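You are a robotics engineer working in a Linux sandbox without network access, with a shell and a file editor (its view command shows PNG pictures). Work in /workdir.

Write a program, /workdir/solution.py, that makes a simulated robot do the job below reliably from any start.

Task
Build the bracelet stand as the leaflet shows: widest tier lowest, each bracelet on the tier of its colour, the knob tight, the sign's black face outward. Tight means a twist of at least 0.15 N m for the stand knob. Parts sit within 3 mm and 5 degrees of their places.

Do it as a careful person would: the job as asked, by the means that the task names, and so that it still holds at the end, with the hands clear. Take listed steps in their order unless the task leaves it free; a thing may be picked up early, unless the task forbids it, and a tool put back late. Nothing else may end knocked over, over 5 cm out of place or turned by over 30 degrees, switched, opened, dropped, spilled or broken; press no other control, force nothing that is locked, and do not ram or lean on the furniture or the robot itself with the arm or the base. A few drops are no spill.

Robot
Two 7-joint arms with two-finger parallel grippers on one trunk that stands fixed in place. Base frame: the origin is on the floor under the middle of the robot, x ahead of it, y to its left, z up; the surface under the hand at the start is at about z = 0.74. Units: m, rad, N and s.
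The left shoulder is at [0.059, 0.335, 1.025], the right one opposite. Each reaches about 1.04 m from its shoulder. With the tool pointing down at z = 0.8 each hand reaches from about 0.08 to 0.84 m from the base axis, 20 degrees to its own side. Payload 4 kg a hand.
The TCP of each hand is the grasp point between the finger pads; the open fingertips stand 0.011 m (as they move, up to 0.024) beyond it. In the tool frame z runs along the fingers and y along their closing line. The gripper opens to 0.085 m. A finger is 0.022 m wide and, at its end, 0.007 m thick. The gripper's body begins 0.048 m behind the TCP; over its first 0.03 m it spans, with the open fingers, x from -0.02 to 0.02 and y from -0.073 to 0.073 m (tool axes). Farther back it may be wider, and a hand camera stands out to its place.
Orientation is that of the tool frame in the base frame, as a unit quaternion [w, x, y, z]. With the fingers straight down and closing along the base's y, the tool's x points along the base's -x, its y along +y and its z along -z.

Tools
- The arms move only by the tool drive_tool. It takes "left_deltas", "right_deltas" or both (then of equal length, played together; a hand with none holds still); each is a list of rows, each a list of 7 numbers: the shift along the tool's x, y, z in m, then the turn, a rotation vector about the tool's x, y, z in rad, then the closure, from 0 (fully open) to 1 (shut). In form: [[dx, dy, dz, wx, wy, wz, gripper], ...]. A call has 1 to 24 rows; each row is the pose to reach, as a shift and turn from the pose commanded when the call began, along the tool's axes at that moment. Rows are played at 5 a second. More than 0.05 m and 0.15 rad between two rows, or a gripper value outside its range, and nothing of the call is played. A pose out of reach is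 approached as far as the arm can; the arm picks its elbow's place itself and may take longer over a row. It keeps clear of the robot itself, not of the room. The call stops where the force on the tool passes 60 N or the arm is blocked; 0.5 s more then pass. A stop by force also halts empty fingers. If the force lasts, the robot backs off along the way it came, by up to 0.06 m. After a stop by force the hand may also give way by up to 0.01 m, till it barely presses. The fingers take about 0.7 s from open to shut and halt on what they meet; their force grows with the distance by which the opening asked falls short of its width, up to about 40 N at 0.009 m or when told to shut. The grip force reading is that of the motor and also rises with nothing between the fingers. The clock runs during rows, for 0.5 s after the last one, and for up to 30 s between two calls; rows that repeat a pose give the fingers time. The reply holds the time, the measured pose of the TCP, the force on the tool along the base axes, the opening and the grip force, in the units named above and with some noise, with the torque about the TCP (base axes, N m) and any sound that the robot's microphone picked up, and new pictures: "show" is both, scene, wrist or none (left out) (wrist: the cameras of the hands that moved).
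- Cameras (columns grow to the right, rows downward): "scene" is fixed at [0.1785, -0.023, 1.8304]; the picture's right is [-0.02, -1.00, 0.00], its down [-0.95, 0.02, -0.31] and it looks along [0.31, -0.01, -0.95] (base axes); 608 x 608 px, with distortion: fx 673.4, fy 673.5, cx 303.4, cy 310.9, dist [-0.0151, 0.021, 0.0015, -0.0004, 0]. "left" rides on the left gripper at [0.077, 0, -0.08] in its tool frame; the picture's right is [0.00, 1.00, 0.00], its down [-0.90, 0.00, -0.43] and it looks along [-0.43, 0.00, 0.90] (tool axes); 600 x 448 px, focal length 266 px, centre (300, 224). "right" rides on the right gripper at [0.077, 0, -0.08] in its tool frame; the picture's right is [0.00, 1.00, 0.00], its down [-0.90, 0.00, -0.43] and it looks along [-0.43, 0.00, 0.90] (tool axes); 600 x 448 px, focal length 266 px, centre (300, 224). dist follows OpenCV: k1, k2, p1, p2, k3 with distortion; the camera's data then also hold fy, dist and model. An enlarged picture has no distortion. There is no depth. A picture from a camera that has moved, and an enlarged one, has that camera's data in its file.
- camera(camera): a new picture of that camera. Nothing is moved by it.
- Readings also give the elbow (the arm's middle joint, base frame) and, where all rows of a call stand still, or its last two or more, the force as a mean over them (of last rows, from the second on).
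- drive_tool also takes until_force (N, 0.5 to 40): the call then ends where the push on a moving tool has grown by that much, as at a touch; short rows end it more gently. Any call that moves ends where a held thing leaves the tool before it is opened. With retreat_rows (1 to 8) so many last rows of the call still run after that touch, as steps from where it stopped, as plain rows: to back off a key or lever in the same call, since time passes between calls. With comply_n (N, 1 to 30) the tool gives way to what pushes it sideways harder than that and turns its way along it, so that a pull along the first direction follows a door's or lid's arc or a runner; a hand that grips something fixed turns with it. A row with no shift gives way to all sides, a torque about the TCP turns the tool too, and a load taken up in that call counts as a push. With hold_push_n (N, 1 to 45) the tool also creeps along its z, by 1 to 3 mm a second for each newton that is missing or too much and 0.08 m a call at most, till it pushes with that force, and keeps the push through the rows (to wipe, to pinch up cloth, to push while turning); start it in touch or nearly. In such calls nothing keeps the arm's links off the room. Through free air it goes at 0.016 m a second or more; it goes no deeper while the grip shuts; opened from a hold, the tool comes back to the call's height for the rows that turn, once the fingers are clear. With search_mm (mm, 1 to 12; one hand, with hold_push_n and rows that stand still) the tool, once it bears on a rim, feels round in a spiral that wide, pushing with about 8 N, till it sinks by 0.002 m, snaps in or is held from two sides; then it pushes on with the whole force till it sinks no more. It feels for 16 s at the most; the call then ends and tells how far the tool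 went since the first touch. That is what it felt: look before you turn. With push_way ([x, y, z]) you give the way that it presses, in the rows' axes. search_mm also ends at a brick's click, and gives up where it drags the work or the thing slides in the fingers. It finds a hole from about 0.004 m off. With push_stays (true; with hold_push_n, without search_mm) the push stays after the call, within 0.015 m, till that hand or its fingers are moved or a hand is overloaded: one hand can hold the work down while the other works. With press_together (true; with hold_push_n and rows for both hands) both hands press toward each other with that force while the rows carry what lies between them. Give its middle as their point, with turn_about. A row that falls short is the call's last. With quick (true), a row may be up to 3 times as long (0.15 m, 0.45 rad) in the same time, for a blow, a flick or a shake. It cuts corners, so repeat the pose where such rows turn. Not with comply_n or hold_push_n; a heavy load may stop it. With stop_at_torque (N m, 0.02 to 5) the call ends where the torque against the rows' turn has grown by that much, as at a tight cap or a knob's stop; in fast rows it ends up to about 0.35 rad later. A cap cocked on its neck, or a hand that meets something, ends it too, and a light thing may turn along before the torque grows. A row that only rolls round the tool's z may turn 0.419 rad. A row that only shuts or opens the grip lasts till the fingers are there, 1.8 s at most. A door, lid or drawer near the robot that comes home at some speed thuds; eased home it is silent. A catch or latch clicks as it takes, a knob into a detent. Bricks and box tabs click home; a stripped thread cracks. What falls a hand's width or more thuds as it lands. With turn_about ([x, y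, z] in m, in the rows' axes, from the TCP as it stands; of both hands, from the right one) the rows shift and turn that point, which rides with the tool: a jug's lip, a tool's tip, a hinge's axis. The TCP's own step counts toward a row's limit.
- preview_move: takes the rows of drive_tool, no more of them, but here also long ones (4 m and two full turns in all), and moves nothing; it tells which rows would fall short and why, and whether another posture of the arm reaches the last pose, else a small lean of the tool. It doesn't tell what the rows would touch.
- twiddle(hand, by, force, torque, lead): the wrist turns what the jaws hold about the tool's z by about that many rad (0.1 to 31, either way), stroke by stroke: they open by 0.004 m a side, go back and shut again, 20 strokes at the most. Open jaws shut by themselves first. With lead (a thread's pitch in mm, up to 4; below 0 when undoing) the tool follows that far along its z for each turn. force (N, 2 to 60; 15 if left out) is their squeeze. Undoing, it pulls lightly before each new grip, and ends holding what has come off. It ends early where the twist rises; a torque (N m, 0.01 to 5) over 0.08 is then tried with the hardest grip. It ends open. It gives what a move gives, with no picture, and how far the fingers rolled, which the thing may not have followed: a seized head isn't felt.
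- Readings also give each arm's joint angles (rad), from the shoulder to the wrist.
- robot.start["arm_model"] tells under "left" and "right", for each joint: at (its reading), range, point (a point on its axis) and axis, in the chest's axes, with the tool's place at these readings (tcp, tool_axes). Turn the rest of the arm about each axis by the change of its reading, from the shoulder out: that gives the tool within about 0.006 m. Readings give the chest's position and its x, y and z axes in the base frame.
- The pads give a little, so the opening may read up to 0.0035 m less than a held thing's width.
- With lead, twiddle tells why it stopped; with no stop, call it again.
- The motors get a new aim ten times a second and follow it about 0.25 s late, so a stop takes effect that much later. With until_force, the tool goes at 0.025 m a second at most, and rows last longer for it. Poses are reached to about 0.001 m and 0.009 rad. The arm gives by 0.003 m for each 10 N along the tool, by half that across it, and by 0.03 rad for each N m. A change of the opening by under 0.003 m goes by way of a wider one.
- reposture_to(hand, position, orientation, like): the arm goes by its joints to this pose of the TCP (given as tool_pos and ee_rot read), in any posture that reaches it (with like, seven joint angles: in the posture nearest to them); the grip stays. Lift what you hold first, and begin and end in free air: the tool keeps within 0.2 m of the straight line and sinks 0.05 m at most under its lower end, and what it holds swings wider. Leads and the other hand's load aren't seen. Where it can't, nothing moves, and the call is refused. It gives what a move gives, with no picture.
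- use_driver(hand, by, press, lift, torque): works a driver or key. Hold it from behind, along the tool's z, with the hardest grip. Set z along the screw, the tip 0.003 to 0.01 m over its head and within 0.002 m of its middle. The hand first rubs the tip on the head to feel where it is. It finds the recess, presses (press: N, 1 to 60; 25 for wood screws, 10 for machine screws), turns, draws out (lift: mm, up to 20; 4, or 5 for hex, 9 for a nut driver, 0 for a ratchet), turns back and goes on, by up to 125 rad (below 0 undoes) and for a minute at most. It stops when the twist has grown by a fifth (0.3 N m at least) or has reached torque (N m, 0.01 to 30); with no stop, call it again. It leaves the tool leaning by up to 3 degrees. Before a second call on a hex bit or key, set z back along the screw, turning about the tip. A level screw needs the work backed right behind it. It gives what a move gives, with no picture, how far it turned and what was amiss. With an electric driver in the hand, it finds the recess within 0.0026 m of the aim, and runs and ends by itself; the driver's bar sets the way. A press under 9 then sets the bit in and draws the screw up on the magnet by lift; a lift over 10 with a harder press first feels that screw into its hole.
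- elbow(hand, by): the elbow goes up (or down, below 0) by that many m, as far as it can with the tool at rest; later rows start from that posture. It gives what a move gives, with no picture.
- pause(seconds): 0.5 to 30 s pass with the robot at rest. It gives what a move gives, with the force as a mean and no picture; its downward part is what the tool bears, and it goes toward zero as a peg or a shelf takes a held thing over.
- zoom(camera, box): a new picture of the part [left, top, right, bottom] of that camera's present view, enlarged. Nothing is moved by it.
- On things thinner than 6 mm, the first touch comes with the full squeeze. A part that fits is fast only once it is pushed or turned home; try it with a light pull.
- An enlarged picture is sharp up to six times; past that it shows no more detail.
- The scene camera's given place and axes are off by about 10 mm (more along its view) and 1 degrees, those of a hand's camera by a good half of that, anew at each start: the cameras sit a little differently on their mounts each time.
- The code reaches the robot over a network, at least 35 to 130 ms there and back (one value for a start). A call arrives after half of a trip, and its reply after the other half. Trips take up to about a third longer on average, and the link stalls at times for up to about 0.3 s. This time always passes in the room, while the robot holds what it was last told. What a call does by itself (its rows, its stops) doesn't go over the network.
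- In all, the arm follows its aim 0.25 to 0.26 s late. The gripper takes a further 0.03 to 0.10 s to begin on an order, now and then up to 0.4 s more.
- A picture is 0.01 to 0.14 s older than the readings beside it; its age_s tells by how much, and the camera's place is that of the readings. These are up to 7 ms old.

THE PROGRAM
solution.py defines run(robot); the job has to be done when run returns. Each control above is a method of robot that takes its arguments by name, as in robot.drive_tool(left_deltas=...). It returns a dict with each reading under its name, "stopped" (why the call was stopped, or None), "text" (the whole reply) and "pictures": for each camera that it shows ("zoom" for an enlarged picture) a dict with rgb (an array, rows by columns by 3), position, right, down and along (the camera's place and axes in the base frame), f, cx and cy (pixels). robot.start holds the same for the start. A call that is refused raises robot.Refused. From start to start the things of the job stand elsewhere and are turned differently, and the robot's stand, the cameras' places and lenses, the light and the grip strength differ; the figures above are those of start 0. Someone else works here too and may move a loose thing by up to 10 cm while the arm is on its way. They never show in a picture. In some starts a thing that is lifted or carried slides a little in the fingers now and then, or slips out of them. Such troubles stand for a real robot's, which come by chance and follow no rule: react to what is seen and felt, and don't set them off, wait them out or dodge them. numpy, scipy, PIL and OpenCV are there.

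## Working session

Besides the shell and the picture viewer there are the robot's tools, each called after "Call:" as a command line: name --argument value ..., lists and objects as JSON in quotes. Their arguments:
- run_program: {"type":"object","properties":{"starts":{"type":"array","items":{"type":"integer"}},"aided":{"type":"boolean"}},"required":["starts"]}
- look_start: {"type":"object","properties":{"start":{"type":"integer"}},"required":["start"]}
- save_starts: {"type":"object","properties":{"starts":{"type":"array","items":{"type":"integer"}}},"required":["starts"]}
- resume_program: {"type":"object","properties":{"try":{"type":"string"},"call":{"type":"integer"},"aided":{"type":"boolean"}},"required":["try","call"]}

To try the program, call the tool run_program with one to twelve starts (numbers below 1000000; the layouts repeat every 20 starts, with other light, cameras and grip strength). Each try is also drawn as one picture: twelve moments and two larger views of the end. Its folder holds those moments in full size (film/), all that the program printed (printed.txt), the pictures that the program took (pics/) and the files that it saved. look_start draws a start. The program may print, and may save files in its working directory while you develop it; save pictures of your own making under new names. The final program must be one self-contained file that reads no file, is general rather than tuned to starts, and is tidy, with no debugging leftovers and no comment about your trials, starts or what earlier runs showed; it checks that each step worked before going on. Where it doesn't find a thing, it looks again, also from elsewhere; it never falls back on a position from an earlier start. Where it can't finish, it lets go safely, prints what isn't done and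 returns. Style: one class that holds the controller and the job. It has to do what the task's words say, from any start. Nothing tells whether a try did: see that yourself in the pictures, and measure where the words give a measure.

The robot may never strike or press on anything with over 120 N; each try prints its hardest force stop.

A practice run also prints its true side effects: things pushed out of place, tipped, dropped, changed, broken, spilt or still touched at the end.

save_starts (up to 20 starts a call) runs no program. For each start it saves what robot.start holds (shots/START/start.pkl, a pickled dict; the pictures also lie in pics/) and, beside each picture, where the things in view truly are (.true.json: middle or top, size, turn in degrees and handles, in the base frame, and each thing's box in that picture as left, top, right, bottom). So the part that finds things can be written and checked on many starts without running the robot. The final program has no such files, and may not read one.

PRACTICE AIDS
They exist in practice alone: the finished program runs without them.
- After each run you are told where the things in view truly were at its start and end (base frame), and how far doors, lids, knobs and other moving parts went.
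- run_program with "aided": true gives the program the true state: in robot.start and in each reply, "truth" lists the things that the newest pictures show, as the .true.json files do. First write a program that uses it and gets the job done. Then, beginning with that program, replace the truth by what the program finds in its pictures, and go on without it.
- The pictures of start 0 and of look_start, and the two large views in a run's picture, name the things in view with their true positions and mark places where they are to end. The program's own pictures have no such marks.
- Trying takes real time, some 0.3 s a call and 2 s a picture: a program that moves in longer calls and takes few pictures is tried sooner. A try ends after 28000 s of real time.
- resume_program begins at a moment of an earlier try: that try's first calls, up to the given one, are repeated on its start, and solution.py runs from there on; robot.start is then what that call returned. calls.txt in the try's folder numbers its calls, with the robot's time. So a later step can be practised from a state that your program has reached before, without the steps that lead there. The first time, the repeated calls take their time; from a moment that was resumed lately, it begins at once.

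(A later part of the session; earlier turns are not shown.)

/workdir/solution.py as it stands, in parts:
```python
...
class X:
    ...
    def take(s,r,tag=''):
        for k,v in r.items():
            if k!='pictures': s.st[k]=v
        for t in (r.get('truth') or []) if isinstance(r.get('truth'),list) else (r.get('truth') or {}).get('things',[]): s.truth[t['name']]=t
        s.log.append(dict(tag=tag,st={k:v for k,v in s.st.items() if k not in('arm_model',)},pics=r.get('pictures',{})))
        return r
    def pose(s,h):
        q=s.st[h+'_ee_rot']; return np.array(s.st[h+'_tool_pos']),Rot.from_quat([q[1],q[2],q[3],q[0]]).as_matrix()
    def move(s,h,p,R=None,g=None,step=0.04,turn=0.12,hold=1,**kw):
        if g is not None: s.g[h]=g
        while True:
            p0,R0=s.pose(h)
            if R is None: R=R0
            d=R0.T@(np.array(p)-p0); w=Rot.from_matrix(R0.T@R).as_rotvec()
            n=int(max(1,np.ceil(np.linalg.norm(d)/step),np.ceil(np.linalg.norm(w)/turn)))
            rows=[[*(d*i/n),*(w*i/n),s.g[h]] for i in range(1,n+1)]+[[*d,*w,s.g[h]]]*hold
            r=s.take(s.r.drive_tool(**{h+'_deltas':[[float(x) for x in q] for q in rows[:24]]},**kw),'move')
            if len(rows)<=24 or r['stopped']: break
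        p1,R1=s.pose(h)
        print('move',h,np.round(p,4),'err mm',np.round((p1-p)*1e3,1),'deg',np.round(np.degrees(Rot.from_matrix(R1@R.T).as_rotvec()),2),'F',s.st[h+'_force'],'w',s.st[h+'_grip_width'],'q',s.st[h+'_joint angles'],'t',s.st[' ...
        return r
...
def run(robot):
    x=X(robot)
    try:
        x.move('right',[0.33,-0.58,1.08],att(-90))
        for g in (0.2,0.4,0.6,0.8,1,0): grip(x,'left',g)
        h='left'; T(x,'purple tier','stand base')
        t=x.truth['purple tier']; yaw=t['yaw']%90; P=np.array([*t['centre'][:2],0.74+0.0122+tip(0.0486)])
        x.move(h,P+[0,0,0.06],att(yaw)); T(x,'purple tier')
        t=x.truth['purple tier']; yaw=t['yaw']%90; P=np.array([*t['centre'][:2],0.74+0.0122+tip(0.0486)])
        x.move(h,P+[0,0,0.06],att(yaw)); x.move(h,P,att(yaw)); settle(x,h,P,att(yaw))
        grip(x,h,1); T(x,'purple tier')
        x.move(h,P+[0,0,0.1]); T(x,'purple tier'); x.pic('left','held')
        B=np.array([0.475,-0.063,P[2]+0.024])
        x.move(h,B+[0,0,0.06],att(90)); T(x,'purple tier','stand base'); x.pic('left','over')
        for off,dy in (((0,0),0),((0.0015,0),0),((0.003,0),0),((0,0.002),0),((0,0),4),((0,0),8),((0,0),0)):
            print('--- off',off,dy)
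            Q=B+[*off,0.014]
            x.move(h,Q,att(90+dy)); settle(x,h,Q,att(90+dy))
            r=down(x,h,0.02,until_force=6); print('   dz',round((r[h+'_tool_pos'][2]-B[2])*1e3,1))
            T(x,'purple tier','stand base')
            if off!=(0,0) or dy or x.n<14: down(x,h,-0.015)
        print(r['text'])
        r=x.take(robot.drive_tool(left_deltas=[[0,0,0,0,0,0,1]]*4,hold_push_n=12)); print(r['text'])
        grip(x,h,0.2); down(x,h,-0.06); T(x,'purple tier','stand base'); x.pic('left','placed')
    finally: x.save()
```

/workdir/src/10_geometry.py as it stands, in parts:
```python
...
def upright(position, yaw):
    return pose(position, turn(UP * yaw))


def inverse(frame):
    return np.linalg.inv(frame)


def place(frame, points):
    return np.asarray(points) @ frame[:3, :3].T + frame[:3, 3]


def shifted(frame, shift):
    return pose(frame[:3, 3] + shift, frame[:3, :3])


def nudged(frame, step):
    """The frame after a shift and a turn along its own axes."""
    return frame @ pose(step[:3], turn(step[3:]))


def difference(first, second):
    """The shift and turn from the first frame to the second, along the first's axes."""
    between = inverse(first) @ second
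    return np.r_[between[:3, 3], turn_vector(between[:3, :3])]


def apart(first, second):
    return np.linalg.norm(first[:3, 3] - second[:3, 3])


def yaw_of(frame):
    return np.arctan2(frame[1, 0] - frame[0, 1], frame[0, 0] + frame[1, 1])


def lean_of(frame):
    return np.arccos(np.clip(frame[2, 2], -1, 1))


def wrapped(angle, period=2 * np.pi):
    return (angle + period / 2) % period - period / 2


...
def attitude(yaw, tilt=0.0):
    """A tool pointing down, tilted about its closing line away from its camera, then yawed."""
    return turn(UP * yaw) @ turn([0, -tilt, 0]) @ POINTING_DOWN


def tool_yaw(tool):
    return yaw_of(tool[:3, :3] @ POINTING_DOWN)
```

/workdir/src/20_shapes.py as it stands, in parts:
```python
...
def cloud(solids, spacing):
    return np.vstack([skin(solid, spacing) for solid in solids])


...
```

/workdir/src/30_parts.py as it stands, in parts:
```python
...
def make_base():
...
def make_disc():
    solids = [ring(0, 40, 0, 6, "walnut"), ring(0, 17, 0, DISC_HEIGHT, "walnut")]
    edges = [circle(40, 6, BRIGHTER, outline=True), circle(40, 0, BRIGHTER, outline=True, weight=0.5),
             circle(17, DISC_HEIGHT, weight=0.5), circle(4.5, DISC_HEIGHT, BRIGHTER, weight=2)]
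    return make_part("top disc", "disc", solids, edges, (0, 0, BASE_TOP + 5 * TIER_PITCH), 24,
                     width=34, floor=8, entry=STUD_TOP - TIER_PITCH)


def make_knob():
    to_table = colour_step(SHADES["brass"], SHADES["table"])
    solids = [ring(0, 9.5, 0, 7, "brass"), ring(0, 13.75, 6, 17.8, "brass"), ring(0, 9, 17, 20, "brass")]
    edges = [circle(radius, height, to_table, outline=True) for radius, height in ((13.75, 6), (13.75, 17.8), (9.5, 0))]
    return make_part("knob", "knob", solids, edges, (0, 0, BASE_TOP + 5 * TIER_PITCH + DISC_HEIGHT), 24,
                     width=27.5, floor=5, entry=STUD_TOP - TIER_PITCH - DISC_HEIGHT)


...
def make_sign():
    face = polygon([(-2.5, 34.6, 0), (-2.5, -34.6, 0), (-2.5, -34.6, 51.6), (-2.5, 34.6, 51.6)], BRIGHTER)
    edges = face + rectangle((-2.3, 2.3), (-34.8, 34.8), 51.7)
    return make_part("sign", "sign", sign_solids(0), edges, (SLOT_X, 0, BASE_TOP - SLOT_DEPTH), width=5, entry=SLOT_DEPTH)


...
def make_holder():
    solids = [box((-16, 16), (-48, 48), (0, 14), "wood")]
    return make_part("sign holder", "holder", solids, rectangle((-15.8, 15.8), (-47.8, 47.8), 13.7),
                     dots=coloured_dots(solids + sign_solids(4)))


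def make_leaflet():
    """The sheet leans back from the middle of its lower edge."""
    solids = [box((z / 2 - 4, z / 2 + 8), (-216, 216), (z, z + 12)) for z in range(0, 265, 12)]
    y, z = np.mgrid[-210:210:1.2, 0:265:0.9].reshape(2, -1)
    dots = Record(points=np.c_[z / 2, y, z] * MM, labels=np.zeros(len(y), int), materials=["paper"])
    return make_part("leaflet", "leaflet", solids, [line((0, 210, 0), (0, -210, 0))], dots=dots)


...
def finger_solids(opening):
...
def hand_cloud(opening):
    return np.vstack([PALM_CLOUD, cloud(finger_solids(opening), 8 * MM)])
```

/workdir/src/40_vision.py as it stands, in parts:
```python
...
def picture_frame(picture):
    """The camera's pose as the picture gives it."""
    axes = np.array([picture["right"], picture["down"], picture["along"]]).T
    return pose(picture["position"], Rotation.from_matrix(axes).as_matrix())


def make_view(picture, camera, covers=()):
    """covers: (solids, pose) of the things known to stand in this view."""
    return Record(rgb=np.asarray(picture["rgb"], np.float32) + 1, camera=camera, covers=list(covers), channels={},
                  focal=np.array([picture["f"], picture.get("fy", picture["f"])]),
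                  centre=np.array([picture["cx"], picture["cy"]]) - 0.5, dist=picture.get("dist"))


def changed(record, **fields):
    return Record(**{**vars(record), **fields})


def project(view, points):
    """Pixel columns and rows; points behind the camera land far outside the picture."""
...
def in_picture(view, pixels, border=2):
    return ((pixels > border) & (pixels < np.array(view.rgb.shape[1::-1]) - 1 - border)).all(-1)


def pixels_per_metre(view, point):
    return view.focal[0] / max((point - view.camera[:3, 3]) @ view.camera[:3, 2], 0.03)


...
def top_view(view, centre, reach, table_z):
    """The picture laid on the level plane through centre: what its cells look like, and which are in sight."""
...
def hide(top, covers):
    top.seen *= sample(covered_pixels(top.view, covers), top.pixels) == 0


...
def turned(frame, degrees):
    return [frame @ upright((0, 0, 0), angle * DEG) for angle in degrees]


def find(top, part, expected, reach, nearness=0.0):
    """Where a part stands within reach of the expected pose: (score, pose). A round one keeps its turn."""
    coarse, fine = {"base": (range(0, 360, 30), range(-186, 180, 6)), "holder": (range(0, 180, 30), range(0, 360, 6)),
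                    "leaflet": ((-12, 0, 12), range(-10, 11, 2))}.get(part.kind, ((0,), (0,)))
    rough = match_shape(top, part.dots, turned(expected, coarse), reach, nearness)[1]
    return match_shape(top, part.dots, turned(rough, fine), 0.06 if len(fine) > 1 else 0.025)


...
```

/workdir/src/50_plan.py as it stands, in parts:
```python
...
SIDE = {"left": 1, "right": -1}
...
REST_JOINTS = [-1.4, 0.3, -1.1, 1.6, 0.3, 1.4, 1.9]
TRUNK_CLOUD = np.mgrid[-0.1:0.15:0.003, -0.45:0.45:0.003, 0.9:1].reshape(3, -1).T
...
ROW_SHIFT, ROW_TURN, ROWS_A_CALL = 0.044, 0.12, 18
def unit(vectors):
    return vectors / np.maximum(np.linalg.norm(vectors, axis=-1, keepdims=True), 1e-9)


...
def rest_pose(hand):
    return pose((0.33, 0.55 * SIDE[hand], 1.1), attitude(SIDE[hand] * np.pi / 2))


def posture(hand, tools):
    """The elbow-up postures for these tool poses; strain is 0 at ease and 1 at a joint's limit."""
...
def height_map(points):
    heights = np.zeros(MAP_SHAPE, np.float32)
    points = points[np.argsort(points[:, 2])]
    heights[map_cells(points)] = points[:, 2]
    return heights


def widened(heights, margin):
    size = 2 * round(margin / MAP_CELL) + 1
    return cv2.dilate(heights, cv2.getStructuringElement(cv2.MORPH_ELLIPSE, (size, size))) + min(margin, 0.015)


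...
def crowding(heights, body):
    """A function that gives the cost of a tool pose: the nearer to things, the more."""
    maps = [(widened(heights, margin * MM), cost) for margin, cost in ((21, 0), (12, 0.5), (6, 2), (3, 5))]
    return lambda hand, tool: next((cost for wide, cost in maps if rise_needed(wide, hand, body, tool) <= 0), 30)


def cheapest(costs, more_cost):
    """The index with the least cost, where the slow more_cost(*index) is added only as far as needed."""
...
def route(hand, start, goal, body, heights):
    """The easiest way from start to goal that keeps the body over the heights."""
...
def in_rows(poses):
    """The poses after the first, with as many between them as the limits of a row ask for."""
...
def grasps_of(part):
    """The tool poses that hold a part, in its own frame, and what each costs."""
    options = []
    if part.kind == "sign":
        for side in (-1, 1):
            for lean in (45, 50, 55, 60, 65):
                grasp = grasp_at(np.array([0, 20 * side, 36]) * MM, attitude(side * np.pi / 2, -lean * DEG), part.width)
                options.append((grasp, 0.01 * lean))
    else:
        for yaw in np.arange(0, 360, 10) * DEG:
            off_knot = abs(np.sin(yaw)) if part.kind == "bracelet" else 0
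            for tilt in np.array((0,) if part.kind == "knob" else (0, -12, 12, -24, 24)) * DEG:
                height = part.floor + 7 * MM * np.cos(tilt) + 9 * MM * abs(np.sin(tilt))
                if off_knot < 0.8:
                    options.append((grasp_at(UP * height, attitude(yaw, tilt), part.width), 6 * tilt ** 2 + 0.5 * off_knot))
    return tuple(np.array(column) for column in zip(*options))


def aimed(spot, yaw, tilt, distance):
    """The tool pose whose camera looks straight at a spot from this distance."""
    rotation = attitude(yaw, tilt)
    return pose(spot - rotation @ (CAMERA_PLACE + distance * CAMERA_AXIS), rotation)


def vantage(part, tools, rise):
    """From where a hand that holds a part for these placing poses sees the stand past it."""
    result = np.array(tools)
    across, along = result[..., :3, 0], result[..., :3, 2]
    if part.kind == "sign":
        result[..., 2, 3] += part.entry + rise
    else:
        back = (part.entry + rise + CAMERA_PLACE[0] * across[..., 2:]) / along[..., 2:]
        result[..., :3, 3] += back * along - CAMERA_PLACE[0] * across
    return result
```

View /tmp/m.png

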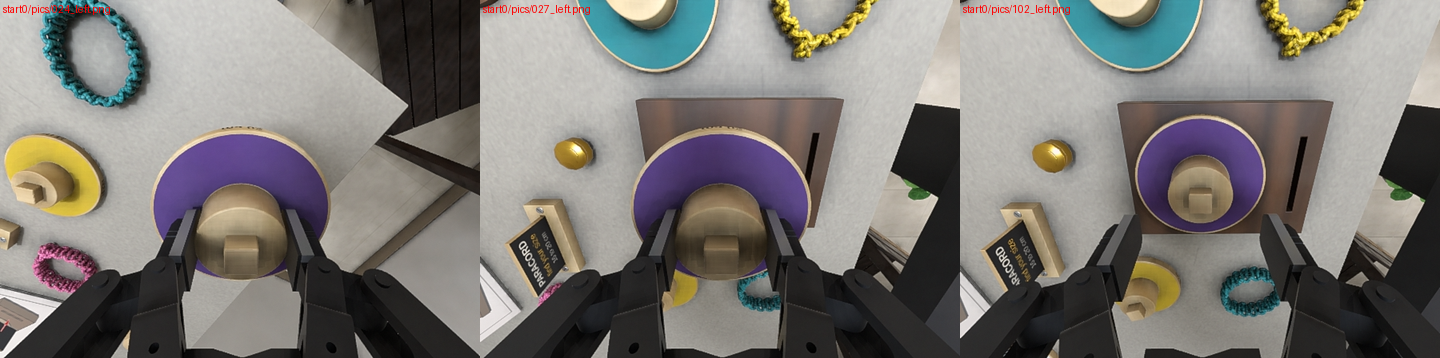

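```bash
cd /workdir && python3 - <<'E'
s=open('src/50_plan.py').read()
old=s[s.index('def aimed('):s.index('def vantage(')]
new='''def aimed(spot, yaw, tilt, distance, right=0.0, down=0.0):
    """The tool pose whose camera sees a spot from this distance, off its axis by these slopes."""
    rotation = attitude(yaw, tilt)
    ray = unit(CAMERA_AXIS + [0, right, 0] + down * np.cross(CAMERA_AXIS, [0, 1, 0]))
    return pose(spot - rotation @ (CAMERA_PLACE + distance * ray), rotation)


'''
s=s.replace(old,new)
open('src/50_plan.py','w').write(s)
E
cat > src/60_job.py <<'E'
# ---------------------------------------------------------------- the job

TABLE_MIDDLE = np.array([0.52, -0.03])
FOUND, FITTED = 0.4, 0.5      # the least score of a find, and share of a fit, that count
ATTEMPTS = 6
HOVER, VANTAGE_RISE = 0.045, 0.07
# Yaw and tilt in degrees, distance, and the slopes at which a tier is off the camera's axis.
CALIBRATION_VIEWS = ((0, -25, 0.3, 0.6, 0.1), (0, 0, 0.2, -0.6, -0.25), (60, 20, 0.3, -0.6, -0.25),
                     (120, -25, 0.3, -0.6, 0.1), (120, 20, 0.22, 0.6, -0.4), (180, -25, 0.2, 0, -0.1),
                     (180, 20, 0.25, -0.6, -0.4))


def freedom(x, y, z, lean=0.0, yaw=0.0):
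    """How far a part may be from where it is thought to be, in mm and degrees."""
    return np.array([x * MM, y * MM, z * MM, lean * DEG, lean * DEG, yaw * DEG])


class StandBuilder:
    """The controller of both arms, what is known of the table, and the steps of the job.

    A step that finds something amiss raises RuntimeError, and the part is begun anew.
    """

    def __init__(self, robot):
        self.robot, self.readings = robot, dict(robot.start)
        self.commanded = {hand: self.tool(hand) for hand in HANDS}
        self.opening = dict.fromkeys(HANDS, FULL_OPENING)
        self.mount = {camera: inverse(self.carrier(camera)) @ picture_frame(picture)
                      for camera, picture in robot.start["pictures"].items()}
        self.table_z, self.doubt, self.clutter, self.held = 0.74, 0.04, np.zeros((0, 3)), None
        self.base, self.holder, self.leaflet = make_base(), make_holder(), make_leaflet()
        self.disc, self.knob, self.sign = make_disc(), make_knob(), make_sign()
        self.tiers, self.bracelets = ([make(level) for level in range(5)] for make in (make_tier, make_bracelet))
        self.steps = [part for pair in zip(self.tiers, self.bracelets) for part in pair]
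        self.steps += [self.disc, self.knob, self.sign]
        self.things = [self.leaflet, self.base, self.holder, self.sign, *self.tiers, self.disc, *self.bracelets, self.knob]

    # ------------------------------------------------------------ moving

    def call(self, control, **arguments):
        try:
            reply = getattr(self.robot, control)(**arguments)
        except self.robot.Refused as refusal:
            raise RuntimeError(f"{control} was refused ({refusal})") from refusal
        self.readings.update(reply)
        return reply

    def tool(self, hand):
        w, x, y, z = self.readings[f"{hand}_ee_rot"]
        return pose(self.readings[f"{hand}_tool_pos"], Rotation.from_quat([x, y, z, w]).as_matrix())

    def width(self, hand):
        return self.readings[f"{hand}_grip_width"]

    def play(self, hand, poses, **options):
        """Drives through these poses; gives why the hand stopped short, or None."""
        rows = in_rows([self.commanded[hand], *poses])
        closure = float(np.clip(1 - self.opening[hand] / FULL_OPENING, 0, 1))
        for first in range(0, len(rows), ROWS_A_CALL):
            batch = rows[first:first + ROWS_A_CALL]
            deltas = [[*difference(self.commanded[hand], row).tolist(), closure] for row in batch]
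            stopped = self.call("drive_tool", **{f"{hand}_deltas": deltas}, **options)["stopped"]
            self.commanded[hand] = self.tool(hand) if stopped or "hold_push_n" in options else batch[-1]
            if stopped:
                return stopped
        return None

    def move(self, hand, *poses):
        """Drives through free air."""
        stopped = self.play(hand, poses)
        if stopped or apart(self.tool(hand), poses[-1]) > 0.015:
            raise RuntimeError(f"the {hand} hand fell short ({stopped})")

    def rise(self, hand, height):
        self.move(hand, shifted(self.commanded[hand], UP * height))

    def lower(self, hand, depth, force, row=4 * MM):
        """Goes down by depth or till it touches; tells whether it touched."""
        depths = np.linspace(0, depth, int(depth / row) + 2)[1:]
        return bool(self.play(hand, [shifted(self.commanded[hand], -UP * d) for d in depths], until_force=force))

    def settle(self, hand, goal, tolerance):
        """Takes out what the arm's friction leaves between the tool and its goal."""
        for _ in range(8):
            error = difference(self.tool(hand), goal)
            if np.linalg.norm((goal - self.tool(hand))[:2, 3]) < tolerance and np.linalg.norm(error[3:]) < 0.012:
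                break
            self.move(hand, *[nudged(self.commanded[hand], error)] * 2)

    def grip(self, hand, opening):
        self.opening[hand] = np.clip(opening, 0, FULL_OPENING)
        self.play(hand, [self.commanded[hand]])

    def heights(self, *without):
        clouds = [place(thing.pose, thing.cloud) for thing in self.things if thing.pose is not None and thing not in without]
        heights = height_map(np.vstack([TRUNK_CLOUD, self.clutter, *clouds]))
        return widened(heights, self.doubt) if self.doubt else heights

    def travel(self, hand, goal):
        """Goes to a pose over whatever stands in the way."""
        body, carried = hand_cloud(self.opening[hand]), []
        if self.held:
            body, carried = np.vstack([body, place(self.held.local, self.held.part.cloud)]), [self.held.part]
        heights = widened(np.maximum(self.heights(*carried), self.table_z + 0.02), 0.027)
        self.move(hand, *route(hand, self.commanded[hand], goal, body, heights))

    def rest(self, hand):
        """From high over the table, takes up the posture in which the scene camera sees past the arm."""
        goal = rest_pose(hand)
        x, y, z, w = Rotation.from_matrix(goal[:3, :3]).as_quat().tolist()
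        self.call("reposture_to", hand=hand, position=goal[:3, 3].tolist(), orientation=[w, x, y, z], like=REST_JOINTS)
        self.commanded[hand] = goal

    def park(self, hand):
        if apart(self.commanded[hand], rest_pose(hand)) > 0:
            self.opening[hand] = FULL_OPENING if self.held is None else self.opening[hand]
            self.travel(hand, rest_pose(hand))
            self.rest(hand)

    # ------------------------------------------------------------ seeing

    def carrier(self, camera):
        return self.tool(camera) if camera in HANDS else np.eye(4)

    def look(self, camera, around=None):
        """A new view; enlarged if around, a point and a radius, is given."""
        self.call("pause", seconds=0.5)
        view = make_view(self.robot.start["pictures"][camera], self.carrier(camera) @ self.mount[camera])
        if around is None:
            return make_view(self.call("camera", camera=camera)["pictures"][camera], view.camera)
        size = np.array(view.rgb.shape[1::-1])
        half = size / size[1] * np.clip(around[1] * pixels_per_metre(view, around[0]), size[1] / 12, size[1] / 2)
        middle = np.clip(project(view, around[0]), half, size - half)
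        window = np.round([*(middle - half), *(middle + half)]).astype(int).tolist()
        return make_view(self.call("zoom", camera=camera, box=window)["pictures"]["zoom"], view.camera)

    def past(self, view, hand, target):
        """The view, told of the fingers and the things that may hide the target."""
        near = [thing for thing in self.things if thing is not target and thing.pose is not None
                and apart(thing.pose, target.pose) < 0.25 and thing.pose[2, 3] + thing.cloud[:, 2].max() > target.pose[2, 3] + 0.01]
        return changed(view, covers=[(finger_solids(self.width(hand)), self.tool(hand))]
                       + [(thing.solids, thing.pose) for thing in near])

    def survey(self):
        """Finds the loose things in the scene camera's picture; one that doesn't show keeps its place."""
        top = top_view(self.look("scene"), np.r_[TABLE_MIDDLE, self.table_z + 0.012], 0.66, self.table_z)
        hide(top, [(part.solids, part.pose) for part in self.steps if part.mounted])
        for thing in self.things:
            if thing is self.sign:
                if self.holder.pose is not None and (self.doubt or thing.pose is None):
                    thing.pose = self.holder.pose @ SIGN_IN_HOLDER
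            elif not thing.mounted:
                self.find_on_table(top, thing)
            if thing.pose is not None and thing is not self.holder:
                hide(top, [(thing.solids, thing.pose)] + [(self.holder.solids, self.holder.pose)] * (thing is self.sign))
        rest = cv2.erode(top.maps["clutter"] * top.seen, np.ones((3, 3)))
        self.clutter = top.points[rest > 0.5] + UP * 0.006
        return top.view

    def find_on_table(self, top, thing):
        score = 0
        if thing.pose is not None:
            score, found = find(top, thing, thing.pose, 0.01)
        if score < FOUND:
            middle, reach, nearness = TABLE_MIDDLE, 0.6, 0.5
            if thing is self.leaflet:
                middle, reach = (0.72, 0), 0.3
            elif thing is self.knob and self.base.pose is not None:
                middle, nearness = self.base.pose[:2, 3], 5
            score, found = find(top, thing, pose((*middle, self.table_z)), reach, nearness)
        if score >= FOUND and (thing.pose is None or apart(found, thing.pose) > 5 * MM):
            thing.pose = found

    def search(self, view, part, reach):
        """Where a hand's view shows a part, within reach of its supposed pose; None if nowhere."""
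        top = top_view(view, part.pose[:3, 3] + UP * 0.01, reach + 0.13, self.table_z)
        score, found = find(top, part, part.pose, reach, 2)
        return found if score >= FOUND else None

    def calibrate(self, hand):
        """Corrects the pose of a hand's camera from views of the tiers; gives those that it measured."""
        tiers = [tier for tier in self.tiers if tier.pose is not None]
        sets = np.array([[[aimed(tier.pose[:3, 3], first + SIDE[hand] * yaw * DEG, tilt * DEG, *aim)
                           for yaw, tilt, *aim in CALIBRATION_VIEWS] for first in np.arange(0, 360, 20) * DEG] for tier in tiers])
        crowd = crowding(self.heights(), hand_cloud(FULL_OPENING))
        best = cheapest(posture(hand, sets).effort.sum(-1), lambda *index: sum(crowd(hand, tool) for tool in sets[index]))
        sightings, felt = [], UP * FELT * MM
        for tool in sets[best]:
            self.travel(hand, tool)
            wide = self.look(hand)
            for index, tier in enumerate(tiers):
                if not in_picture(wide, project(wide, tier.pose[:3, 3]), 0) or apart(wide.camera, tier.pose) > 0.42:
                    continue
                view = self.past(wide, hand, tier)
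                rough = self.search(view, tier, 0.11)
                if rough is not None:
                    found, share = fit(view, tier, rough, freedom(20, 20, 10), 5 * MM)
                    if share > 0.7:
                        sightings.append((view, index, project(view, found[:3, 3] + felt)))
                        tier.pose = upright((*found[:2, 3], self.table_z), 0)
        self.park(hand)
        if len(sightings) < 6:
            raise RuntimeError(f"the {hand} camera saw too few tiers")
        spots = np.array([tier.pose[:3, 3] + felt for tier in tiers])
        step, spots, errors = adjust_camera(sightings, spots, (0.05, 5 * MM), (4 * MM, 0.6 * DEG))
        if errors.max() > 3:
            raise RuntimeError(f"the {hand} camera's views of the tiers disagree")
        self.mount[hand] = nudged(self.mount[hand], step)
        self.table_z = spots[0, 2] - felt[2]
        return [(tiers[index], spots[index]) for index in {index for _, index, _ in sightings}]

    def calibrate_scene(self, measured):
        """Corrects the scene camera's pose by tiers whose felts' middles are known."""
        view, sightings = self.survey(), []
        for index, (tier, _) in enumerate(measured):
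            found, share = fit(view, tier, tier.pose, freedom(10, 10, 0), 6 * MM)
            sightings.append((view, index, project(view, found[:3, 3] + UP * FELT * MM)))
        step = adjust_camera(sightings, np.array([spot for _, spot in measured]), (MM, MM), (0.015, DEG))[0]
        self.mount["scene"] = nudged(self.mount["scene"], step)
        for thing in self.things:
            thing.pose = None
        self.doubt = 0

    def measure(self, hand, part, grasp):
        """Looks at a part from near its grasp, and takes its pose from that."""
        tilt, distance = {"tier": (17, 0.21), "sign": (20, 0.2)}.get(part.kind, (-17, 0.185))
        yaws = yaw_of(part.pose) + DEG * (np.arange(-40, 41, 10) if part is self.sign else np.arange(0, 360, 10))
        middle = place(part.pose, part.cloud.mean(0))
        tools = np.array([aimed(middle, yaw, tilt * DEG, distance) for yaw in yaws])
        arm, crowd = posture(hand, tools), crowding(self.heights(), hand_cloud(self.opening[hand]))
        best = cheapest(arm.effort + 0.15 * np.abs(arm.roll - posture(hand, grasp).roll), lambda i: crowd(hand, tools[i]))
        self.travel(hand, tools[best])
        if part is self.sign:
            rough = self.search(self.past(self.look(hand), hand, self.holder), self.holder, 0.02)
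            rough = None if rough is None else rough @ SIGN_IN_HOLDER
        else:
            rough = self.search(self.past(self.look(hand), hand, part), part, 0.12)
        if rough is None:
            raise RuntimeError("it isn't where it was seen")
        part.pose = rough
        view = self.past(self.look(hand, (rough[:3, 3] + UP * 0.015, 1.25 * np.abs(part.cloud[:, :2]).max() + 0.008)), hand, part)
        found, share = fit(view, part, rough, freedom(10, 10, 0.3, 0, 6 * (part is self.sign)), 4 * MM)
        angle = {"tier": label_turn, "bracelet": knot_turn}.get(part.kind, lambda *_: 0)(view, part, found)
        if share < FITTED or angle is None:
            raise RuntimeError("it can't be measured")
        part.pose = found @ upright((0, 0, 0), angle)

    def top_part(self):
        """The highest part of the stand that is true to its axis."""
        return [part for part in (self.base, *self.tiers, self.disc) if part.mounted or part is self.base][-1]

    def measure_stand(self, hand, view):
        """Takes the stand's pose from its base and its top part; tells whether it stood where it was thought."""
        top = self.top_part()
        found, share = fit(self.past(view, hand, self.base), self.base, self.base.pose, freedom(6, 6, 0.5, 0, 4), 6 * MM)
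        if top is not self.base:
            start = (found if share > FITTED else self.base.pose) @ top.seat
            found, share = fit(self.past(view, hand, top), top, start, freedom(6, 6, 0.5), 4 * MM)
            found = found @ inverse(top.seat)
        if share > FITTED:
            self.put_stand(found)
        return share > FITTED

    def put_stand(self, frame):
        change = frame @ inverse(self.base.pose)
        for part in self.things:
            if part.mounted or part is self.base:
                part.pose = change @ part.pose

    def measure_held(self, hand, view):
        """Takes the pose of the held part in the hand from the picture."""
        part, tool = self.held.part, self.tool(hand)
        part.pose = tool @ self.held.local
        slack = np.array([6 * MM, 1 * MM, 4 * MM, 0.3 * DEG, 6 * DEG, 0])
        view = changed(view, covers=[(finger_solids(self.width(hand)), tool)])
        found, share = fit(view, part, part.pose, slack, 4 * MM, tool)
        if share < FITTED:
            raise RuntimeError("it doesn't sit in the fingers as it should")
        part.pose, self.held.local = found, inverse(tool) @ found

    # ------------------------------------------------------------ the steps

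    def stand_parts(self, part):
        """What the hand needn't keep its distance from while it sets this part in its place."""
        return [self.base, part] + [other for other in self.steps if other.mounted and part is not self.sign]

    def plan(self, part, hands):
        """The best hand, grasp (in the part's frame) and turn of the seat for taking a part to its place."""
        grasps, grasp_costs = grasps_of(part)
        angles = np.arange(0, 360, 15)
        seats = np.array(turned(self.base.pose @ part.seat, angles))
        seat_costs = np.where(angles % (360 / part.repeats) == 0, 0, 8 if part.kind == "bracelet" else np.inf)
        takes, puts = part.pose @ grasps, seats[None] @ grasps[:, None]
        body = hand_cloud(self.room_for(part))
        crowd_take = crowding(self.heights(part, *[self.holder] * (part is self.sign)), body)
        crowd_put = crowding(self.heights(*self.stand_parts(part)), body)
        costs = []
        for hand in hands:
            take, put, above = (posture(hand, tools) for tools in (takes[:, None], puts, vantage(part, puts, VANTAGE_RISE)))
            costs.append(take.effort + put.effort + above.effort + 0.1 * np.abs(take.roll - put.roll)
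                         + grasp_costs[:, None] + seat_costs)
        side, grasp, seat = cheapest(np.array(costs), lambda i, j, k: crowd_take(hands[i], takes[j]) + crowd_put(hands[i], puts[j, k]))
        return hands[side], grasps[grasp], upright((0, 0, 0), angles[seat] * DEG)

    def room_for(self, part):
        return min(part.width + (10 if part is self.sign else 20) * MM, FULL_OPENING)

    def pick(self, hand, part, grasp):
        """Grips a measured part and lifts it."""
        goal = part.pose @ grasp
        self.opening[hand] = self.room_for(part)
        self.travel(hand, shifted(goal, UP * HOVER))
        found, share = fit(self.past(self.look(hand), hand, part), part, part.pose, freedom(5, 5, 0.3), 3 * MM)
        if share < 0.3 or apart(found, part.pose) > 3 * MM:
            raise RuntimeError("it has been moved")
        near = shifted(goal, UP * 0.022)
        self.move(hand, near)
        self.settle(hand, near, min(1.5 * MM, (self.opening[hand] - part.width) / 12))
        if self.lower(hand, self.tool(hand)[2, 3] - goal[2, 3], 8):
            self.rise(hand, HOVER)
            raise RuntimeError("the fingers met something on their way down")
        self.grip(hand, part.width - 14 * MM)
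        if abs(self.width(hand) - part.width + 1.5 * MM) > (7 if part.kind == "bracelet" else 3) * MM:
            self.let_go(hand, part)
            raise RuntimeError("the fingers didn't close on it")
        local = inverse(self.tool(hand)) @ part.pose
        local[1, 3] = 0
        self.held = Record(part=part, local=local, origin=part.pose, width=self.width(hand))
        self.rise(hand, 0.03)

    def let_go(self, hand, part):
        self.grip(hand, self.room_for(part))
        self.held = None
        self.rise(hand, HOVER + part.entry / 2)

    def insert(self, hand, part, seat_turn):
        """Brings the held part over its seat and sets it down there."""
        for twist in (0, 0, 3, -3):
            seat = part.seat @ seat_turn @ upright((0, 0, 0), twist * DEG)
            self.travel(hand, vantage(part, self.base.pose @ seat @ inverse(self.held.local), VANTAGE_RISE))
            view = self.look(hand)
            self.measure_held(hand, view)
            if not self.measure_stand(hand, view):
                raise RuntimeError("the stand isn't where it was")
            goal = self.base.pose @ seat @ inverse(self.held.local)
            near = shifted(goal, UP * (part.entry + 5 * MM))
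            self.move(hand, shifted(near, UP * 0.02), near)
            self.settle(hand, near, 0.5 * MM)
            self.lower(hand, self.tool(hand)[2, 3] - goal[2, 3] + 5 * MM, 5, 2.5 * MM)
            left = self.tool(hand)[2, 3] - goal[2, 3]
            if left < (part.entry if part is self.knob else 3 * MM):
                part.pose = self.tool(hand) @ self.held.local
                return
            self.rise(hand, part.entry + 0.01)
        raise RuntimeError("it won't go into its place")

    def tighten(self, hand):
        for _ in range(4):
            reply = self.call("twiddle", hand=hand, by=31, lead=1.25, torque=0.25)
            self.commanded[hand] = self.tool(hand)
            print(reply["text"][:400], reply["stopped"])
            if reply["stopped"]:
                break

    def inspect(self, hand, part):
        """Checks in a picture that a part sits in its place."""
        self.opening[hand] = FULL_OPENING
        view = self.past(self.look(hand), hand, part)
        found, share = fit(view, part, part.pose, freedom(5, 5, 3, 5), 4 * MM)
        part.mounted = True

    def mount_part(self, part):
        self.survey()
        if part.pose is None or self.base.pose is None:
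            raise RuntimeError("it or the base doesn't show")
        hand, grasp, _ = self.plan(part, HANDS)
        try:
            self.measure(hand, part, part.pose @ grasp)
            _, grasp, seat_turn = self.plan(part, [hand])
            self.pick(hand, part, grasp)
            self.insert(hand, part, seat_turn)
            if part is self.knob:
                self.tighten(hand)
            self.let_go(hand, part)
            self.inspect(hand, part)
        finally:
            if self.held:
                self.put_back(hand)
            self.park(hand)

    def put_back(self, hand):
        part, goal = self.held.part, self.held.origin @ inverse(self.held.local)
        self.travel(hand, shifted(goal, UP * 0.03))
        self.lower(hand, 0.04, 5)
        part.pose = self.held.origin
        self.let_go(hand, part)

    def retried(self, name, step, *arguments):
        for attempt in range(ATTEMPTS):
            try:
                return step(*arguments)
            except RuntimeError as trouble:
                print(f"{name}: {trouble}")
        raise RuntimeError(f"gave up on the {name}")

    def prepare(self):
        for hand in HANDS:
            self.rise(hand, max(rest_pose(hand)[2, 3] - self.tool(hand)[2, 3], 0))
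            self.rest(hand)
        self.survey()
        self.calibrate_scene([tier for hand in HANDS for tier in self.retried(f"{hand} camera", self.calibrate, hand)])

    def build(self):
        try:
            self.prepare()
            for part in self.steps:
                self.retried(part.name, self.mount_part, part)
            print("The stand is built.")
        except RuntimeError as trouble:
            print(f"Stopped: {trouble}. Not done:", ", ".join(part.name for part in self.steps if not part.mounted))


def run(robot):
    StandBuilder(robot).build()
E
cat > src/90_dev.py <<'E'


# ================================================================ development hooks
import pickle, time, functools, os, traceback
DEV = Record(truth={}, calls=0, log=[], fits=[], builder=None, depth=0, pic=0)
TN = lambda p: {'base': 'stand base', 'knob': 'stand knob', 'sign': 'size sign', 'sign holder': 'size sign', 'leaflet': 'bracelet stand leaflet'}.get(p.name, p.name.replace(' bracelet', ' sample bracelet'))
def truepose(p):
    t = DEV.truth.get(TN(p))
    if t is None: return None
    y = np.radians(t['yaw']); c = np.array([*t['centre'][:2], t['foot_top_z'][0]])
    if p.kind in ('base', 'sign', 'holder', 'leaflet'): y += np.pi / 2
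    T = upright(c, y)
    off = {'base': (0.019, 0, 0), 'bracelet': (-0.0043, 0, 0.002), 'leaflet': (-0.0965, 0, 0), 'holder': (0, 0, -0.004)}.get(p.kind, (0, 0, 0))
    return T @ pose(off)
def r1(v, k=1): return '[' + ' '.join('%.*f' % (k, x) for x in np.ravel(v)) + ']'
def err(p, frame):
    T = truepose(p)
    if T is None or frame is None: return ''
    return 'err%s yaw%+.1f tilt %.0f/%s' % (r1((frame - T)[:3, 3] * 1e3), np.degrees(wrapped(yaw_of(frame) - yaw_of(T), 2 * np.pi / p.repeats)), np.degrees(lean_of(frame)), DEV.truth[TN(p)]['tilt'])
def say(*a):
    with open('dev.txt', 'a') as f: print('%4d %6.1f' % (DEV.calls, DEV.builder.readings.get('clock', 0)), *a, file=f)
def take_truth(r):
    t = r.get('truth') or []
    for x in (t if isinstance(t, list) else t.get('things', [])): DEV.truth[x['name']] = x
_call = StandBuilder.call
def call(self, control, **a):
    t0 = time.time()
    try: r = _call(self, control, **a)
    except RuntimeError as e: say('REFUSED', e); raise
    DEV.calls += 1; take_truth(r)
    if r.get('pictures'): DEV.pic = DEV.calls
    DEV.log.append(dict(n=DEV.calls, control=control, args=a, real=time.time() - t0, reply={k: v for k, v in r.items() if k != 'pictures'}))
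    head = r['text'].split('\nclock')[0]
    if control not in ('camera', 'zoom') and (r.get('stopped') or not r['text'].startswith('clock')) and 'changed by as much' not in head and not head.startswith(('played', 'done')): say('  ', control, 'says:', head[:300].replace('\n', ' | '))
    for l in r['text'].split('\n'):
        if 'sound' in l or 'heard' in l: say('   SOUND', l)
    return r
StandBuilder.call = call
_look = StandBuilder.look
def look(self, *a, **k):
    v = _look(self, *a, **k); v.n = DEV.pic; return v
StandBuilder.look = look
_fit = fit
def fit(view, part, start, free, reach, pivot=None):
    found, share = _fit(view, part, start, free, reach, pivot)
    say('   fit', part.name, 'pic', view.n, 'share %.2f' % share, 'moved', r1((found - start)[:3, 3] * 1e3), err(part, found))
    DEV.fits.append(dict(n=view.n, part=part.name, view={k: v for k, v in vars(view).items() if k not in ('rgb', 'channels')}, start=start, free=free, reach=reach, pivot=pivot, found=found, share=share, truth=truepose(part), t=DEV.truth.get(TN(part))))
    return found, share
_adjust = adjust_camera
def adjust_camera(sightings, spots, loose, spread):
    step, moved, errors = _adjust(sightings, spots, loose, spread)
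    say('   adjust', r1(step[:3] * 1e3, 2), r1(np.degrees(step[3:]), 2), 'z %.4f' % moved[0, 2], 'px', r1(errors, 2))
    return step, moved, errors
def traced(name, after=None):
    inner = getattr(StandBuilder, name)
    def outer(self, *a, **k):
        try: r = inner(self, *a, **k)
        except RuntimeError as e:
            if not getattr(e, 'said', 0): say('!!', name, e); e.said = 1
            raise
        if after: say(name, after(self, r, *a))
        return r
    setattr(StandBuilder, name, outer)
def state(s, h): return '%s %s w%.1f F%s' % (h, r1(s.tool(h)[:3, 3] * 1e3), s.width(h) * 1e3, r1(s.readings[h + '_force']))
def surveyed(s, r):
    bad = [(t.name, None if t.pose is None else int(apart(t.pose, truepose(t)) * 1e3)) for t in s.things if t.pose is None or (truepose(t) is not None and t.kind != 'leaflet' and apart(t.pose, truepose(t)) > 0.006)]
    return 'off: %s clutter %d' % (bad, len(s.clutter))
traced('survey', surveyed)
traced('plan', lambda s, r, p, hands: '%s: %s yaw %.0f lean %.0f seat %.0f' % (p.name, r[0], np.degrees(tool_yaw(p.pose @ r[1])), 180 - np.degrees(lean_of(r[1])), np.degrees(yaw_of(r[2]))))
traced('measure', lambda s, r, h, p, g: p.name + ' ' + err(p, p.pose))
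traced('settle', lambda s, r, h, g, tol: 'left %s %.2f deg' % (r1((s.tool(h) - g)[:3, 3] * 1e3), np.degrees(np.linalg.norm(difference(s.tool(h), g)[3:]))))
traced('lower', lambda s, r, h, *a: '%s %s' % (r, state(s, h)))
traced('grip', lambda s, r, h, o: state(s, h) + ' gf %.0f' % s.readings[h + '_gripper_force'])
traced('measure_held', lambda s, r, h, v: 'local %s lean %.1f' % (r1(s.held.local[:3, 3] * 1e3), np.degrees(lean_of(s.held.part.pose))))
traced('insert', lambda s, r, h, p, t: 'part off seat %s' % r1((inverse(s.base.pose @ p.seat) @ p.pose)[:3, 3] * 1e3))
def inspected(s, r, h, p):
    T, B = truepose(p), truepose(s.base)
    if T is None or B is None: return p.name
    d = inverse(B @ p.seat) @ T
    return '== %s TRUE off seat %s yaw %.0f tilt %s; base %s' % (p.name, r1(d[:3, 3] * 1e3), np.degrees(wrapped(yaw_of(d), 2 * np.pi / p.repeats)), DEV.truth[TN(p)]['tilt'], r1(B[:2, 3] * 1e3, 0))
traced('inspect', inspected)
for name in ('move', 'pick', 'calibrate', 'mount_part', 'travel'): traced(name)
_mount = StandBuilder.mount_part
def mount_part(self, part):
    pickle.dump(dict(calls=DEV.calls, vars={k: v for k, v in vars(self).items() if k != 'robot'}, start=self.robot.start), open('state_%d.pkl' % DEV.calls, 'wb')) if DEV_STATES else None
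    say('==== begin', part.name, 'cpu %.0f real %.0f' % (time.process_time(), time.time() - DEV.t0))
    return _mount(self, part)
StandBuilder.mount_part = mount_part
def run(robot):
    global ATTEMPTS
    DEV.t0 = time.time(); b = DEV.builder = StandBuilder(robot); take_truth(robot.start)
    ATTEMPTS = DEV_ATTEMPTS or ATTEMPTS
    try: b.build()
    except Exception: traceback.print_exc()
    finally:
        say('end cpu %.0f real %.0f' % (time.process_time(), time.time() - DEV.t0))
        pickle.dump(dict(log=DEV.log, fits=DEV.fits), open('log.pkl', 'wb'))
DEV_ATTEMPTS, DEV_STATES = 2, True
E
cat > tools/build.sh <<'E'
#!/bin/bash
# build.sh [dev]
cd /workdir
python3 - "$1" <<'P'
import sys,glob
files=sorted(glob.glob('src/[1-7]*.py'))
text='\n\n\n'.join(open(f).read().strip('\n') for f in files)+'\n'
if sys.argv[1]=='dev': text+=open('src/90_dev.py').read()
compile(text,'solution.py','exec'); open('solution.py','w').write(text); print(len(text.split('\n')),'lines')
P
E
chmod +x tools/build.sh; tools/build.sh dev; df -h /workdir | tail -1; python3 -c "
import pickle
L=pickle.load(open('runs/007_start0/log.pkl','rb'))
print(L[5]['st']['text'][:300]); s=pickle.load(open('shots/0/start.pkl','rb')); print(s.keys(), s['pictures'].keys(), s['pictures']['left'].keys())"
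```

```text
1345 lines
/dev/vda        252G  1.6G   80G   2% /
clock: 7.5
left_tool_pos: [0.5069, 0.1957, 0.9947]
left_ee_rot: [0.0, -0.001, 1.0, 0.0]
left_force: [0.4, 0.2, -0.2]
left_mean force: [-0.08, 0.03, -0.16]
left_ft_torque: [0.01, -0.01, 0.0]
left_grip_width: 0.017
left_gripper_force: 0.0
left_joint angles: [-0.232, 0.559, -0.857, 1.473, 0.428, 1.306,
dict_keys(['stopped', 'text', 'clock', 'left_tool_pos', 'left_ee_rot', 'left_force', 'left_ft_torque', 'left_grip_width', 'left_gripper_force', 'left_joint angles', 'left_elbow', 'right_tool_pos', 'right_ee_rot', 'right_force', 'right_ft_torque', 'right_grip_width', 'right_gripper_force', 'right_joint angles', 'right_elbow', 'chest position', 'chest axes', 'pictures', 'arm_model']) dict_keys(['scene', 'right', 'left']) dict_keys(['position', 'right', 'down', 'along', 'f', 'cx', 'cy', 'age_s', 'rgb'])
```

```bash
cd /workdir && wc -l src/* solution.py
```

```text
    96 src/10_geometry.py
    93 src/20_shapes.py
   135 src/30_parts.py
   320 src/40_vision.py
   178 src/50_plan.py
   424 src/60_job.py
    98 src/90_dev.py
  1344 solution.py
  2688 total
```

Call:
run_program --starts '[0]' --aided true

```text
start 0: the program ran to its end; ended at 1073 s after 606 calls; force stops 0; side effects: none; picture: runs/008_start0/film.png
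truly, at the start (base frame, m): stand base middle [0.456, -0.063, 0.757], turned -90.0 degrees; purple tier middle [0.427, 0.258, 0.761], turned -149.0 degrees; purple sample bracelet middle [0.59, -0.344, 0.749], turned 104.0 degrees; teal tier middle [0.523, -0.196, 0.761], turned -87.0 degrees; teal sample bracelet middle [0.409, 0.106, 0.749], turned -145.0 degrees; yellow tier middle [0.548, 0.1, 0.761], turned -74.0 degrees; yellow sample bracelet middle [0.399, -0.197, 0.749], turned 77.0 degrees; pink tier middle [0.392, -0.352, 0.761], turned -80.0 degrees; pink sample bracelet middle [0.677, 0.139, 0.749], turned -132.0 degrees; white tier middle [0.75, 0.271, 0.771], turned 135.0 degrees; white sample bracelet middle [0.808, -0.344, 0.749], turned 17.0 degrees; top disc middle [0.654, -0.228, 0.749], turned 97.0 degrees; size sign middle [0.658, 0.025, 0.77], turned -90.0 degrees; stand knob middle [0.606, -0.078, 0.75], turned 65.0 degrees; red buckle socket middle [0.621, -0.523, 0.746], turned -175.0 degrees
truly, at the end (base frame, m): stand base middle [0.456, -0.063, 0.757], turned -90.0 degrees; purple tier middle [0.475, -0.063, 0.785], turned 179.0 degrees; teal tier middle [0.475, -0.063, 0.818], turned -91.0 degrees; yellow tier middle [0.475, -0.063, 0.851], turned -91.0 degrees; yellow sample bracelet middle [0.48, -0.062, 0.848], turned 2.0 degrees; pink tier middle [0.475, -0.063, 0.884], turned -90.0 degrees; pink sample bracelet middle [0.476, -0.065, 0.881], turned -4.0 degrees; white tier middle [0.475, -0.063, 0.927], turned 90.0 degrees; white sample bracelet middle [0.475, -0.062, 0.914], turned -2.0 degrees; top disc middle [0.475, -0.062, 0.938], turned 126.0 degrees; size sign middle [0.658, 0.025, 0.77], turned -90.0 degrees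; stand knob middle [0.552, -0.035, 0.75], turned -41.0 degrees
purple tier: it won't go into its place
yellow bracelet: it won't go into its place
clock: 1010.8
left_tool_pos: [0.3297, 0.5497, 1.0998]
left_ee_rot: [-0.002, 0.708, -0.706, -0.001]
left_force: [0.5, -0.6, 0.2]
left_mean force: [0.25, 0.17, 0.17]
left_ft_torque: [0.02, 0.02, 0.02]
left_grip_width: 0.0853
left_gripper_force: 0.0
left_joint angles: [-1.592, 0.201, -1.094, 1.576, 0.182, 1.471, 2.056]
left_elbow: [0.0513, 0.4091, 1.4381]
right_tool_pos: [0.4796, -0.0613, 0.9827]
rig the grip shut on nothing
sign: it isn't where it was seen
sign: it isn't where it was seen
Stopped: gave up on the sign. Not done: sign
```

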